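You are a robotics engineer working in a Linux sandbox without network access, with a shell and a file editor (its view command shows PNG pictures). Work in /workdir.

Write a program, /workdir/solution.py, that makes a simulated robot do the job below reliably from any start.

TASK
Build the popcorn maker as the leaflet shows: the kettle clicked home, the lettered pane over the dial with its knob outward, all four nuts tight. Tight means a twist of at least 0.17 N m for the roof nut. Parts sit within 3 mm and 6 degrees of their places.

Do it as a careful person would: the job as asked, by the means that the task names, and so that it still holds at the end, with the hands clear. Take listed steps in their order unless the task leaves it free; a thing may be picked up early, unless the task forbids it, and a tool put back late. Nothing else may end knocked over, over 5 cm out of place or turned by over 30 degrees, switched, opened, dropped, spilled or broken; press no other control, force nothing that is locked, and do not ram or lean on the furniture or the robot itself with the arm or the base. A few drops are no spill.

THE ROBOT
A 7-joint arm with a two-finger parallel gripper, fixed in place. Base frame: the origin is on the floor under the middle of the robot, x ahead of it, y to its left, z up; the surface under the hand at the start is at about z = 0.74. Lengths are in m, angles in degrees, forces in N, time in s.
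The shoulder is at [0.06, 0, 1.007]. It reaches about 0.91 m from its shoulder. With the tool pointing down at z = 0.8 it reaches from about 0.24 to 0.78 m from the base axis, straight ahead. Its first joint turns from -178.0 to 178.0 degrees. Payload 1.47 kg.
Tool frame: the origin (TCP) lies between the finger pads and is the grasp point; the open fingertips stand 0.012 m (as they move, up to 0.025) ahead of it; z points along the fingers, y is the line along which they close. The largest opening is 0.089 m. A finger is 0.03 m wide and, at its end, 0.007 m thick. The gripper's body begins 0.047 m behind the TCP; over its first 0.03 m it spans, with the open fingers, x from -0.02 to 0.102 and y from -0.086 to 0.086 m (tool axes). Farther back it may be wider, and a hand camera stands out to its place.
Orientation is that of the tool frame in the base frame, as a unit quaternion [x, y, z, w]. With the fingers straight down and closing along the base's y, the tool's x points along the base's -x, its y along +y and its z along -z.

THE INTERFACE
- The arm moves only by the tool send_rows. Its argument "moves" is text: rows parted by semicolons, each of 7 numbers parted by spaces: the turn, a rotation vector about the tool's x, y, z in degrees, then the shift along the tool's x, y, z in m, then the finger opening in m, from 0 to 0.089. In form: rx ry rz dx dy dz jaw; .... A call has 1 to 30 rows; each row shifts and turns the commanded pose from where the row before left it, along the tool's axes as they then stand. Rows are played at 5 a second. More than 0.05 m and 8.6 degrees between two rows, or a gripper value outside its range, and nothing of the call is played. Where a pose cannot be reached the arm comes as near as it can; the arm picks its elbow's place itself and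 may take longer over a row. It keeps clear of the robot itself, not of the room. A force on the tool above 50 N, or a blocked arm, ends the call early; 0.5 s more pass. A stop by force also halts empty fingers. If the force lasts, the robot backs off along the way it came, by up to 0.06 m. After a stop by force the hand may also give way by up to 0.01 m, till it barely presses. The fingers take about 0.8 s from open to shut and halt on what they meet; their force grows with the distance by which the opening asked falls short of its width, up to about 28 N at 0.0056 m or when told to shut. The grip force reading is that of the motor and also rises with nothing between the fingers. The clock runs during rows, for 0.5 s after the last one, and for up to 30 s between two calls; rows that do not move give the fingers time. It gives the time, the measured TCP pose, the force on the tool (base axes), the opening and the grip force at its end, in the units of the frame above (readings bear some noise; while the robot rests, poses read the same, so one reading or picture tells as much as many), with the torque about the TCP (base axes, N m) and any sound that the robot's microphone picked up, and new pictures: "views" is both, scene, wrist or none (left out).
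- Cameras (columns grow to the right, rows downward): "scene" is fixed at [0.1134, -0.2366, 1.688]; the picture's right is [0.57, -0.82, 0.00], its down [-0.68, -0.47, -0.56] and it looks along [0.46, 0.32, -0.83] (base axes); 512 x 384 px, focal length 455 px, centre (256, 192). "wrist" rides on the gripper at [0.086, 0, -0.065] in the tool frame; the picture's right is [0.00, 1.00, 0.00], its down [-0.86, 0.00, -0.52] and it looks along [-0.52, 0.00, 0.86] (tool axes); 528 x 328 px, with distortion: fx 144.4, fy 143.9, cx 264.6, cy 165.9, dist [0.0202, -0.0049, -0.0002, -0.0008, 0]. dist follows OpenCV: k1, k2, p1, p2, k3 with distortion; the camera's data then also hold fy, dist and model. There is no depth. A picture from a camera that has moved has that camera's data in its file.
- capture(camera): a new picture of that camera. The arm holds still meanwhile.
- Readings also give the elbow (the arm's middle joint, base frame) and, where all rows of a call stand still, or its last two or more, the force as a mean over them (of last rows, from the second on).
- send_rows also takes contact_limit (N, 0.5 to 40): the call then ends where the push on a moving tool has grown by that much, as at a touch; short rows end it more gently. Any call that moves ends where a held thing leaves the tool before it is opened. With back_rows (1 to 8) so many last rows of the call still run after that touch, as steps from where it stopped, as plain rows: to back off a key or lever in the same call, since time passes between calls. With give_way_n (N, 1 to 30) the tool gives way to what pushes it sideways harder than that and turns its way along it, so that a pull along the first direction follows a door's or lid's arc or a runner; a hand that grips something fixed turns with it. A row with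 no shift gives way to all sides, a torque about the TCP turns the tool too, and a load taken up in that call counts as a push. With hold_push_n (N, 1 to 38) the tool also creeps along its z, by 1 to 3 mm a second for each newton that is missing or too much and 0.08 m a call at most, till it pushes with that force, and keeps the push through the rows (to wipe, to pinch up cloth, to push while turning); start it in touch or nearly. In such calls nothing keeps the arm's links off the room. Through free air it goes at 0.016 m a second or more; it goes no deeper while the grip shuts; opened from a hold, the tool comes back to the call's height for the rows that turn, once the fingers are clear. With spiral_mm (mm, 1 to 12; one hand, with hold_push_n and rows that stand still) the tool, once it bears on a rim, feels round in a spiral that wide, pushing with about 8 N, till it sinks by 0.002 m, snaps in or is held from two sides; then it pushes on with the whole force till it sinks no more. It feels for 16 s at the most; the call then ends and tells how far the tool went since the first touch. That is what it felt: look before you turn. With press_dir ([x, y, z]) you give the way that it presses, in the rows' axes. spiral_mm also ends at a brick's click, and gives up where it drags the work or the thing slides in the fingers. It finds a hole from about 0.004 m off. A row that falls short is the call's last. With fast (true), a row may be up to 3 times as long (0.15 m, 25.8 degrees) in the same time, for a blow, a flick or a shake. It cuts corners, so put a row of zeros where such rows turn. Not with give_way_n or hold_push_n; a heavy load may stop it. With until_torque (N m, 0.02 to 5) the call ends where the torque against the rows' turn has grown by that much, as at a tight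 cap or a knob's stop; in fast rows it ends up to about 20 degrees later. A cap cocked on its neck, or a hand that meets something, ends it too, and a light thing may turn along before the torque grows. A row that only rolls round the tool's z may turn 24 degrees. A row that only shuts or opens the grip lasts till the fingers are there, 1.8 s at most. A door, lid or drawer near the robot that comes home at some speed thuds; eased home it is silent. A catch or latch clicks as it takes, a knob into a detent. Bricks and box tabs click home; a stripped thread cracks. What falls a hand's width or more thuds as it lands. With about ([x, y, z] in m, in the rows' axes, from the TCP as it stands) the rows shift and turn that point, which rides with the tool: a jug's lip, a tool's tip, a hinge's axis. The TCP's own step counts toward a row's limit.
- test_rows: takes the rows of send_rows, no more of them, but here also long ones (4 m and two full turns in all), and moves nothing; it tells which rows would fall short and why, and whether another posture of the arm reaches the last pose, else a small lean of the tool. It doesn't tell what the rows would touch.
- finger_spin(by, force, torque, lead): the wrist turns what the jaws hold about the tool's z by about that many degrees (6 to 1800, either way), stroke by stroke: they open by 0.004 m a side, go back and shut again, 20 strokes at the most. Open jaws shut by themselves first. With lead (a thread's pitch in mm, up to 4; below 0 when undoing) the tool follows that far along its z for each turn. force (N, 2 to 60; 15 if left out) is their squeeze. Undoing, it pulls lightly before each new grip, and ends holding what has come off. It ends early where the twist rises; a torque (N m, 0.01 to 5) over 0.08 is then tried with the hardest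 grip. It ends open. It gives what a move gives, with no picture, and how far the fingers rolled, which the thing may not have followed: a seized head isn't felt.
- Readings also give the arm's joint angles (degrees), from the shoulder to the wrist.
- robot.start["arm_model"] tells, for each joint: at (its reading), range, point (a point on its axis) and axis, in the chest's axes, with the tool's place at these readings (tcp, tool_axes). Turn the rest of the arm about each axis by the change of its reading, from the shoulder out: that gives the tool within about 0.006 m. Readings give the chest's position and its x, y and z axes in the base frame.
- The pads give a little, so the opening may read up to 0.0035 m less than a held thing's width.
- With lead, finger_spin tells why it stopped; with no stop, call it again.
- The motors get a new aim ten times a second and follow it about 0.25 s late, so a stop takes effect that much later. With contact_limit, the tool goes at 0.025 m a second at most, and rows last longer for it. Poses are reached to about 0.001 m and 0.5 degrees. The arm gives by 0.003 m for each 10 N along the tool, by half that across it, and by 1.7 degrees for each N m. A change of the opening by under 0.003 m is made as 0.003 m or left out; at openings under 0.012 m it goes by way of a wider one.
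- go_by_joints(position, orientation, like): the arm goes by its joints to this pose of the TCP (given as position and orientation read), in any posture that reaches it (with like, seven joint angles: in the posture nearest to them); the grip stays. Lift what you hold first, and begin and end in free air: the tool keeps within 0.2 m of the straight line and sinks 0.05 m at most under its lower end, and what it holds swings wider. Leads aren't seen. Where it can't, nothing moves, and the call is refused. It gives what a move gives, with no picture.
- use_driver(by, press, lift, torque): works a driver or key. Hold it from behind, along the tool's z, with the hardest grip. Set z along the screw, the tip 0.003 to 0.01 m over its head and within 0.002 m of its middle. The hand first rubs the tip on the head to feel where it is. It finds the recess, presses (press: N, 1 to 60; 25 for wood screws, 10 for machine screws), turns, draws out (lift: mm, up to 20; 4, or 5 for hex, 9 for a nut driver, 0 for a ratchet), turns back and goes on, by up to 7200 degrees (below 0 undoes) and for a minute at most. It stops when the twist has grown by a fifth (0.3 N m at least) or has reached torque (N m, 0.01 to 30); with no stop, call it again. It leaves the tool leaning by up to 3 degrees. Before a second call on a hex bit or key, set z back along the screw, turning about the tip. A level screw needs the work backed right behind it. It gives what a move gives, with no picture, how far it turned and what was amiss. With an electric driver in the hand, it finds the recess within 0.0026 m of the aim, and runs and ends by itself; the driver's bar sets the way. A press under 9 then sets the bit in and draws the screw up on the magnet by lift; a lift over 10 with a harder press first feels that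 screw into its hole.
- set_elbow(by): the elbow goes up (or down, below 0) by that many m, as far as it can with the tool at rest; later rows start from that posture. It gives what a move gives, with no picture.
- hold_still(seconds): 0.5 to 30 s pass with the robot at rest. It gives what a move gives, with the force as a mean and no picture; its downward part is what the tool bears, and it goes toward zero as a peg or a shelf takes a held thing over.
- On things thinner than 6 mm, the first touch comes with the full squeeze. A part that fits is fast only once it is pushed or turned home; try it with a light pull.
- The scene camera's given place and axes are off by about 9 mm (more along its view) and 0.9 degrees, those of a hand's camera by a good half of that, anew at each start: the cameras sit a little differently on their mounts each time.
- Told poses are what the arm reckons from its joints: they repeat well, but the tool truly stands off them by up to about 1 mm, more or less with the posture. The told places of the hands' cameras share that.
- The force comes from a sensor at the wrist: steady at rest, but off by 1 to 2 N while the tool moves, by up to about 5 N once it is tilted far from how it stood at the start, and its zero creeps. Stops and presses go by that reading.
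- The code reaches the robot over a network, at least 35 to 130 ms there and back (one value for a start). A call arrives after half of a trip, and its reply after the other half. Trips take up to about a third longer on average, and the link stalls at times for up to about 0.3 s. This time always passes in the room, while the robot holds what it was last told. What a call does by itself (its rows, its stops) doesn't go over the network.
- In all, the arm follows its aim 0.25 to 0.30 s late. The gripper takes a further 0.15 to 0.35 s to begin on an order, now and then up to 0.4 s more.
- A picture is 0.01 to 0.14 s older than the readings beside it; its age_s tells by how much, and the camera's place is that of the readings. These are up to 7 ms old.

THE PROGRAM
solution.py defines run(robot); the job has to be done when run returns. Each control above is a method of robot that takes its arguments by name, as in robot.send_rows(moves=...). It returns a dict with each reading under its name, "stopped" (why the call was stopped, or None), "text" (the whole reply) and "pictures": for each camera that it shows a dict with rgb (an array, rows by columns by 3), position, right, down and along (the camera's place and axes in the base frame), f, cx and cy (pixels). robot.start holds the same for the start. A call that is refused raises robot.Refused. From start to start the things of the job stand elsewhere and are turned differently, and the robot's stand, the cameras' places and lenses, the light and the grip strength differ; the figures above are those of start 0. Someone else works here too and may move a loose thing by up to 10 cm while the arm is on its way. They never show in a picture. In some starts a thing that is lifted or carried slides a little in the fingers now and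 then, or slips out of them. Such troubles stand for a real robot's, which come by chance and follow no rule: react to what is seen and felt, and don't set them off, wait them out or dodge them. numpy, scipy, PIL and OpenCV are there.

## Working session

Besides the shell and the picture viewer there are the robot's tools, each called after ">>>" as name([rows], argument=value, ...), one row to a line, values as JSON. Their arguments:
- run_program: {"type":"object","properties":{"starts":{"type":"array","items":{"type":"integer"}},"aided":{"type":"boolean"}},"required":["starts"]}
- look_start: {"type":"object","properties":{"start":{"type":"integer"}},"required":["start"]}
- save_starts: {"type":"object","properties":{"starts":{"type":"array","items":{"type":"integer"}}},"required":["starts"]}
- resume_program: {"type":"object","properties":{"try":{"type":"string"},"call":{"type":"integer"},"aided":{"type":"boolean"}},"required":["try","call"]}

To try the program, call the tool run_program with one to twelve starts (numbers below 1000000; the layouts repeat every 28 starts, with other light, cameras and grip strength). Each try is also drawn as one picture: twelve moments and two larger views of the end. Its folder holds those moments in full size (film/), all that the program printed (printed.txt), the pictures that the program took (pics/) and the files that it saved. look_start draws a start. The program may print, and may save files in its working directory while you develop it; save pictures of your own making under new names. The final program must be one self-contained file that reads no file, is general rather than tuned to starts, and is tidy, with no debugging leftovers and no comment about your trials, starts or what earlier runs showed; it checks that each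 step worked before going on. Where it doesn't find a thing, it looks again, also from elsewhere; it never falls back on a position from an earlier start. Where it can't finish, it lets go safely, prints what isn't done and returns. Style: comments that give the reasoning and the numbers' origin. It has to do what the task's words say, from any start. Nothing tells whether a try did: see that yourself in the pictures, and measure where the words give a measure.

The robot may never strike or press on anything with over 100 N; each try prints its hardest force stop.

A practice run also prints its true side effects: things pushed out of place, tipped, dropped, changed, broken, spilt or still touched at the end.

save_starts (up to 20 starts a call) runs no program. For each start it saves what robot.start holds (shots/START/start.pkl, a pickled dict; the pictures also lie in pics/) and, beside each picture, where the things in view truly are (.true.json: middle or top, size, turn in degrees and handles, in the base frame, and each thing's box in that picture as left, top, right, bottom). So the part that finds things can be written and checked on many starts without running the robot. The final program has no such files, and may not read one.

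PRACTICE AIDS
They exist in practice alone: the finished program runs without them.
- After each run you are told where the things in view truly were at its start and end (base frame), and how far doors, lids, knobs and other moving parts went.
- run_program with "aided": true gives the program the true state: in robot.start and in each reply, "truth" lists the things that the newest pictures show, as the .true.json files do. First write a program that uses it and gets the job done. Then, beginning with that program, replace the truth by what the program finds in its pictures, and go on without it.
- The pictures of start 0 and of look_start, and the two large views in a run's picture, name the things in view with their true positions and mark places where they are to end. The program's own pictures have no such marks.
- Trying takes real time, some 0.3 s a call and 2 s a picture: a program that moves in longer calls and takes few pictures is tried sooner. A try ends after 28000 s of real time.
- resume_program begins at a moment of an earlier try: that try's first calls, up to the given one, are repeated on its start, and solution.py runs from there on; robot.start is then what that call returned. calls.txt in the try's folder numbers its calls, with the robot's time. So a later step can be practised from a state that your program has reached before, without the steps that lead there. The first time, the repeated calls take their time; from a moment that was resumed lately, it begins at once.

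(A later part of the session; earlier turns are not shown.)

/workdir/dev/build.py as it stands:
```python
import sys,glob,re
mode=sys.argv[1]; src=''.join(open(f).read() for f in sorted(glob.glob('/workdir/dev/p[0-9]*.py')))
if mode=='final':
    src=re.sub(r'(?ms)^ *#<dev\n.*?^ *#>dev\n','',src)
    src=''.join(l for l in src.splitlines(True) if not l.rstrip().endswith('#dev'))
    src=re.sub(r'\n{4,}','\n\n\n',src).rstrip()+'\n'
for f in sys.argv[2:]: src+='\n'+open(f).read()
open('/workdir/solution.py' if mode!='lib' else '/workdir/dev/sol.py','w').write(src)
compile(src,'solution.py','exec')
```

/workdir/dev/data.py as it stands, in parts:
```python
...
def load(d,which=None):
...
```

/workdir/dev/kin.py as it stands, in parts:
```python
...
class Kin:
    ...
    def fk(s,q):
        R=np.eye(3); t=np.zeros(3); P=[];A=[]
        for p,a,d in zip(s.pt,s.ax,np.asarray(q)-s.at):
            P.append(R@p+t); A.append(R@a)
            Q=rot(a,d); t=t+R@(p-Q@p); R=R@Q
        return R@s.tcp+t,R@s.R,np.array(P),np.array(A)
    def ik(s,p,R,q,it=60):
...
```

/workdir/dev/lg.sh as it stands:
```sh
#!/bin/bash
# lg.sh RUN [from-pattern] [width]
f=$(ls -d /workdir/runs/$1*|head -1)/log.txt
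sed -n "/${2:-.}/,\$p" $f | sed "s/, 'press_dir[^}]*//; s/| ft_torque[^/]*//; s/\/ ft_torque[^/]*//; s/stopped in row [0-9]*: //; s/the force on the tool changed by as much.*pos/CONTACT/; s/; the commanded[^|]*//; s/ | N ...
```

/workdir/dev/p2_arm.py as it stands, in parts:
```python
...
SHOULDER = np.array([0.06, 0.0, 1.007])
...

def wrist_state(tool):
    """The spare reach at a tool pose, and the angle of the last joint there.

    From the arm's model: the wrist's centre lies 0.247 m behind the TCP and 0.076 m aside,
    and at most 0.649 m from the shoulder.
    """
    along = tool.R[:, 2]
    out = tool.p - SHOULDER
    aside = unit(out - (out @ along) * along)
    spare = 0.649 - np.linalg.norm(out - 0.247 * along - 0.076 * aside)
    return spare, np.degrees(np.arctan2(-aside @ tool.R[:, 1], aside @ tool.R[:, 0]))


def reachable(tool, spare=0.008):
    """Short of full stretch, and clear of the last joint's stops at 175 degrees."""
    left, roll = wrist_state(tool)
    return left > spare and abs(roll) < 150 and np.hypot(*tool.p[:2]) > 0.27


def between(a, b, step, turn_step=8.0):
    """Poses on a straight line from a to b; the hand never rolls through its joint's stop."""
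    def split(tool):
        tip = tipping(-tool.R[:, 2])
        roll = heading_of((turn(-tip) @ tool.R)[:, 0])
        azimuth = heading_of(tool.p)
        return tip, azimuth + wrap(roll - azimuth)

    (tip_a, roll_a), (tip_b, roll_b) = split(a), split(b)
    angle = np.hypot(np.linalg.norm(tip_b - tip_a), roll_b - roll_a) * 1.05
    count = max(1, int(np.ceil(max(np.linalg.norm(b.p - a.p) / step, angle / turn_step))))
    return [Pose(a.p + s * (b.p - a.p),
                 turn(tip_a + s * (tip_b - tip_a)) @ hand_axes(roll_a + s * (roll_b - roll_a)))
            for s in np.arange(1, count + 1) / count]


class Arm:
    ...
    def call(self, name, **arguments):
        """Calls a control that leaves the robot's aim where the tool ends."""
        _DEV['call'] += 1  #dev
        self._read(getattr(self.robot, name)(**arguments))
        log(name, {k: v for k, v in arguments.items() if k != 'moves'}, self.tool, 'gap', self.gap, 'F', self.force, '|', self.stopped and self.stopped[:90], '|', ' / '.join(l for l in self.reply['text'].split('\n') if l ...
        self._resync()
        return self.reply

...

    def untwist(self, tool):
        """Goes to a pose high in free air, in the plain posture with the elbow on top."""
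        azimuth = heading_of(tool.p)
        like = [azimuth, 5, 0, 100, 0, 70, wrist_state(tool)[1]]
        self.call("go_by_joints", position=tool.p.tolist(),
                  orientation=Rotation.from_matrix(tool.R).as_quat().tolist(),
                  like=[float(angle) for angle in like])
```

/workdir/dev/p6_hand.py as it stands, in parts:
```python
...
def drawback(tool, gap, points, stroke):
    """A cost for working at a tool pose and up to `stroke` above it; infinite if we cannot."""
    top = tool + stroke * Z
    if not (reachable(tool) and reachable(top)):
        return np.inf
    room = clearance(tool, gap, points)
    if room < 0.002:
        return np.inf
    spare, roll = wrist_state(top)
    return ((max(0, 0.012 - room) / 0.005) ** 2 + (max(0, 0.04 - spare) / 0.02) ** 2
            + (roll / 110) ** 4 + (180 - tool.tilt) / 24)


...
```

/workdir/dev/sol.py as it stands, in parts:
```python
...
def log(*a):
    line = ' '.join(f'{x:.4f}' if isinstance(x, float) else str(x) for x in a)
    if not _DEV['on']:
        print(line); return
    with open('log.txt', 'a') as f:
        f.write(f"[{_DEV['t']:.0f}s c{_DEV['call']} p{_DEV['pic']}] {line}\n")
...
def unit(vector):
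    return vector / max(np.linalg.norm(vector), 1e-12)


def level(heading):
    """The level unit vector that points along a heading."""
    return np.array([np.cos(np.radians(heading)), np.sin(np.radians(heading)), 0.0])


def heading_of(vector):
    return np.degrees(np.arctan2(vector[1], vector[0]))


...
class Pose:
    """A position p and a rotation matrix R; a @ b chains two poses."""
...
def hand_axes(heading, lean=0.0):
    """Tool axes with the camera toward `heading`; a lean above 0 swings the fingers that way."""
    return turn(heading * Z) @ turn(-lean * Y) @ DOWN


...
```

```bash
cd /workdir && python3 - <<'E'
s=open('dev/p2_arm.py').read()
a=s.index('def wrist_state'); b=s.index('def between')
s=s[:a]+'''def wrist_state(tool):
    """With the elbow on top: the spare reach at a tool pose, and the last two joints' angles.

    From the arm's model: upper arm 0.298 m, forearm 0.351 m with its axis 12.75 degrees below
    that line, and the wrist's centre 0.247 m behind the TCP and 0.076 m aside.
    """
    along = tool.R[:, 2]
    flange = tool.p - SHOULDER - 0.247 * along
    forearm = unit(flange)
    for _ in range(3):
        aside = unit(forearm - (forearm @ along) * along)
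        wrist = flange - 0.076 * aside
        length = np.linalg.norm(wrist)
        bend = np.arccos(min(1, (length ** 2 + 0.351 ** 2 - 0.298 ** 2) / (2 * length * 0.351)))
        pitch = np.arcsin(wrist[2] / length) - bend - np.radians(12.75)
        forearm = np.cos(pitch) * unit(wrist * (1, 1, 0)) + np.sin(pitch) * Z
    return (0.649 - length, np.degrees(np.arccos(np.clip(forearm @ along, -1, 1))),
            np.degrees(np.arctan2(-aside @ tool.R[:, 1], aside @ tool.R[:, 0])))


def reachable(tool):
    """Neither stretched nor folded flat, the wrist bent, and clear of its stops at 175."""
    spare, bend, roll = wrist_state(tool)
    folded = bend < 15 or tool.R[:, 2] @ level(heading_of(tool.p)) > 0.3 and spare > 0.36
    return 0.008 < spare < 0.48 and abs(roll) < 150 and not folded


'''+s[b:]
a=s.index('    def untwist')
s=s[:a]+'''    def raise_elbow(self):
        """The elbow drifts aside over many moves, and would take the wrist to its stops."""
        if abs(self.reply["joint angles"][2]) > 12:
            log('  elbow', self.reply['joint angles'])  #dev
            self.call("set_elbow", by=0.3)
            log('  elbow', self.reply['joint angles'])  #dev


'''
open('dev/p2_arm.py','w').write(s)
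s=open('dev/p6_hand.py').read()
s=s.replace("spare, roll = wrist_state(top)","spare, _, roll = wrist_state(top)")
open('dev/p6_hand.py','w').write(s)
E
python3 dev/build.py lib; python3 - <<'E'
import pickle,sys,numpy as np
sys.path.insert(0,'/workdir/dev')
from data import *
from kin import Kin
s=pickle.load(open('/workdir/shots/0/start.pkl','rb')); k=Kin(s)
rng=np.random.default_rng(0); n=0; bad=0
while n<150:
    t=Pose((rng.uniform(.3,.8),rng.uniform(-.3,.4),rng.uniform(.75,1.0)),hand_axes(rng.uniform(-180,180),rng.choice([0,12,36,55,-35])))
    if not reachable(t): continue
    n+=1; q=np.array([0,5,0,100,0,70,0.]); x,R,_,_=k.fk(q); k.lim[2]=(-1e-3,1e-3)
    for u in between(Pose(x,R),t,.03,6): q,e=k.ik(u.p,u.R,q,100)
    w=wrist_state(t)
    if e>2e-3 or abs(w[1]-q[5])>8 or abs(w[2]-q[6])>12: bad+=1; print(t,np.round(t.R[:,2],2),np.round(q),round(e,3),np.round(w,2))
print(bad)
E
```

```text
<0.4369 0.3566 0.7563 yaw -113.5 tilt 145.0> [ 0.23  0.53 -0.82] [ 45.  25.   0. 127. 111.  13.  51.] 0.0 [ 0.27 15.09 74.89]
1
```

```bash
cd /workdir && bash dev/lg.sh 013 "" 210 | sed -n 1,40p; bash dev/lg.sh 014 "above goal|step|held|measure base" 120 | awk '{$1="";$2="";$3=""; print}' | sed -n 20,75p
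```

```text
[57s c38 p0] === step 2
[57s c38 p0] plan kettle <0.7370 -0.1360 0.7480 yaw 151.0 tilt 0.0> 0.3500 (<0.7370 -0.1360 0.7976 yaw -29.0 tilt 180.0>, <0.6221 0.0386 0.8764 yaw 0.0 tilt 180.0>)
[61s c40 p1]   measure kettle <0.7366 -0.1364 0.7485 yaw 151.0 tilt 0.0> q 0.8100 d [-0.4 -0.4  0.5]
[65s c43 p1]   settle 0 [-0.14 -0.37 -0.  ]
[67s c44 p1]   grip 0 -> 0.0559 28.3000 [-0.4 -0.4  0.2]
[68s c46 p2]   held kettle <0.7352 -0.1367 0.7676 yaw 150.9 tilt 0.3> q 0.6500 d [-1.5  0.   1.1] [ 0.1 -0.2 -0. ]
[72s c48 p3]   held kettle <0.6224 0.0388 0.8476 yaw 180.0 tilt 1.7> q 0.5400 d [0.5 0.2 0.9] [ 0.   1.8 -0. ]
[72s c48 p3]   measure base <0.6219 0.0385 0.7985 yaw -179.9 tilt 0.0> q 0.8300 d [-0.2 -0.1 -0.4]
[74s c50 p3]   settle 1 [-0.28 -0.12  0.  ]
[75s c51 p3] above goal 5.2100
[76s c52 p3]   rows 3 {'contact_limit': 4} off [0.2 0.3 4.2] <0.6226 0.0389 0.8769 yaw -0.1 tilt 179.7> gap 0.0559 F [-0.1  0.3  0.5] | CONTACT 
[76s c52 p3] above goal 1.0100
[76s c52 p3] rest at <-0.0002 -0.0001 0.0290 yaw -0.1 tilt 0.2>
[78s c53 p3]   grip 0.0640 -> 0.0643 0.1000 [0.1 0.2 0.3]
[80s c55 p4]   measure kettle <0.6214 0.0387 0.8261 yaw 180.0 tilt 0.2> q 0.6000 d [-1.  -0.  -1.8]
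[80s c55 p4] is at <0.0008 -0.0001 0.0272 yaw -0.1 tilt 0.2>
[82s c56 p4]   grip 0 -> 0.0000 16.6000 [0.1 0.3 0.4]
[82s c57 p4]   settle 0 [0.26 0.16 0.  ]
[84s c58 p4]   rows 6 {'contact_limit': 3} off [ 0.2 -0.6  3.9] <0.6223 0.0350 0.8880 yaw -0.1 tilt 179.9> gap 0.0000 F [-0.4  0.2  1. ] | CONTACT 
[84s c58 p4] touch [ 0.1624 -0.6372  0.9063]
[85s c59 p4]   rows 3 {'hold_push_n': 12} off [ 1.   0.2 -0.2] <0.6233 0.0352 0.8878 yaw -0.1 tilt 179.6> gap 0.0000 F [-3.2 -0.4 12.2] | mean force: [-2.61, -0.21, 9.09] 
[85s c59 p4] press [ 1.1624 -0.4372  0.7063] None
[86s c60 p4]   rows 3 {'hold_push_n': 17} off [ 1.2  0.3 -0.4] <0.6245 0.0355 0.8874 yaw -0.1 tilt 179.3> gap 0.0000 F [-4.5 -0.1 16. ] | mean force: [-4.02, -0.31, 14.8] 
[86s c60 p4] press [ 2.3624 -0.1372  0.3063] None
[88s c61 p4]   rows 3 {'hold_push_n': 22} off [-1.5 -0.4 -0.8] <0.6230 0.0351 0.8866 yaw -0.1 tilt 179.4> gap 0.0000 F [-8.9 -0.9 21.7] | mean force: [-8.27, -0.66, 20.56] / heard: snap
[88s c61 p4] press [ 0.8624 -0.5372 -0.4937] snap
[89s c62 p4]   missed <0.6221 0.0356 0.9171 yaw -0.1 tilt 180.0> [-0.0007  0.0002 -0.0148] [-0.3433  0.4587  0.1148] [2.2, 21.4, 1.8, 99.8, -1.1, 59.3, 4.5]
[90s c63 p4] === step 3
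[90s c63 p4] plan stirrer <0.4960 -0.1500 0.7480 yaw -123.0 tilt 0.0> 3.4200 (<0.4960 -0.1500 0.7940 yaw -18.0 tilt 180.0>, <0.6221 0.0386 0.8851 yaw 0.0 tilt 180.0>)
[93s c65 p5]   measure stirrer <0.4958 -0.1505 0.7480 yaw -123.0 tilt 0.0> q 0.7500 d [-0.2 -0.5  0. ]
[98s c70 p5]   settle 2 [0.72 0.31 0.  ]
[100s c71 p5]   grip 0 -> 0.0137 27.9000 [0.  0.  0.4]
[101s c73 p6]   held stirrer <0.4954 -0.1500 0.7682 yaw -123.0 tilt 0.2> q 0.3900 d [ 0.2  0.1 -0.1] [ 0.  0. -0.]
[105s c75 p7]   held stirrer <0.6219 0.0392 0.8775 yaw -105.0 tilt 0.3> q 0.5000 d [ 0.5  0.2 -0.4] [ 0.   0.1 -0. ]
[105s c75 p7]   measure base <0.6222 0.0383 0.7986 yaw -179.9 tilt 0.0> q 0.8800 d [ 0.  -0.3 -0.3]
[108s c79 p7]   settle 3 [-0.24 -0.54  0.  ]
[110s c80 p7] above goal 22.8053
[112s c81 p7]   rows 7 {'contact_limit': 4} off [0.4 0.2 4. ] <0.6231 0.0388 0.8858 yaw -0.3 tilt 179.7> gap 0.0132 F [-0.5  0.2  0.9] | CONTACT 
[112s c81 p7] above goal -0.7947
[112s c81 p7] rest at <-0.0007 -0.0002 0.0395 yaw 74.8 tilt 0.3>
```

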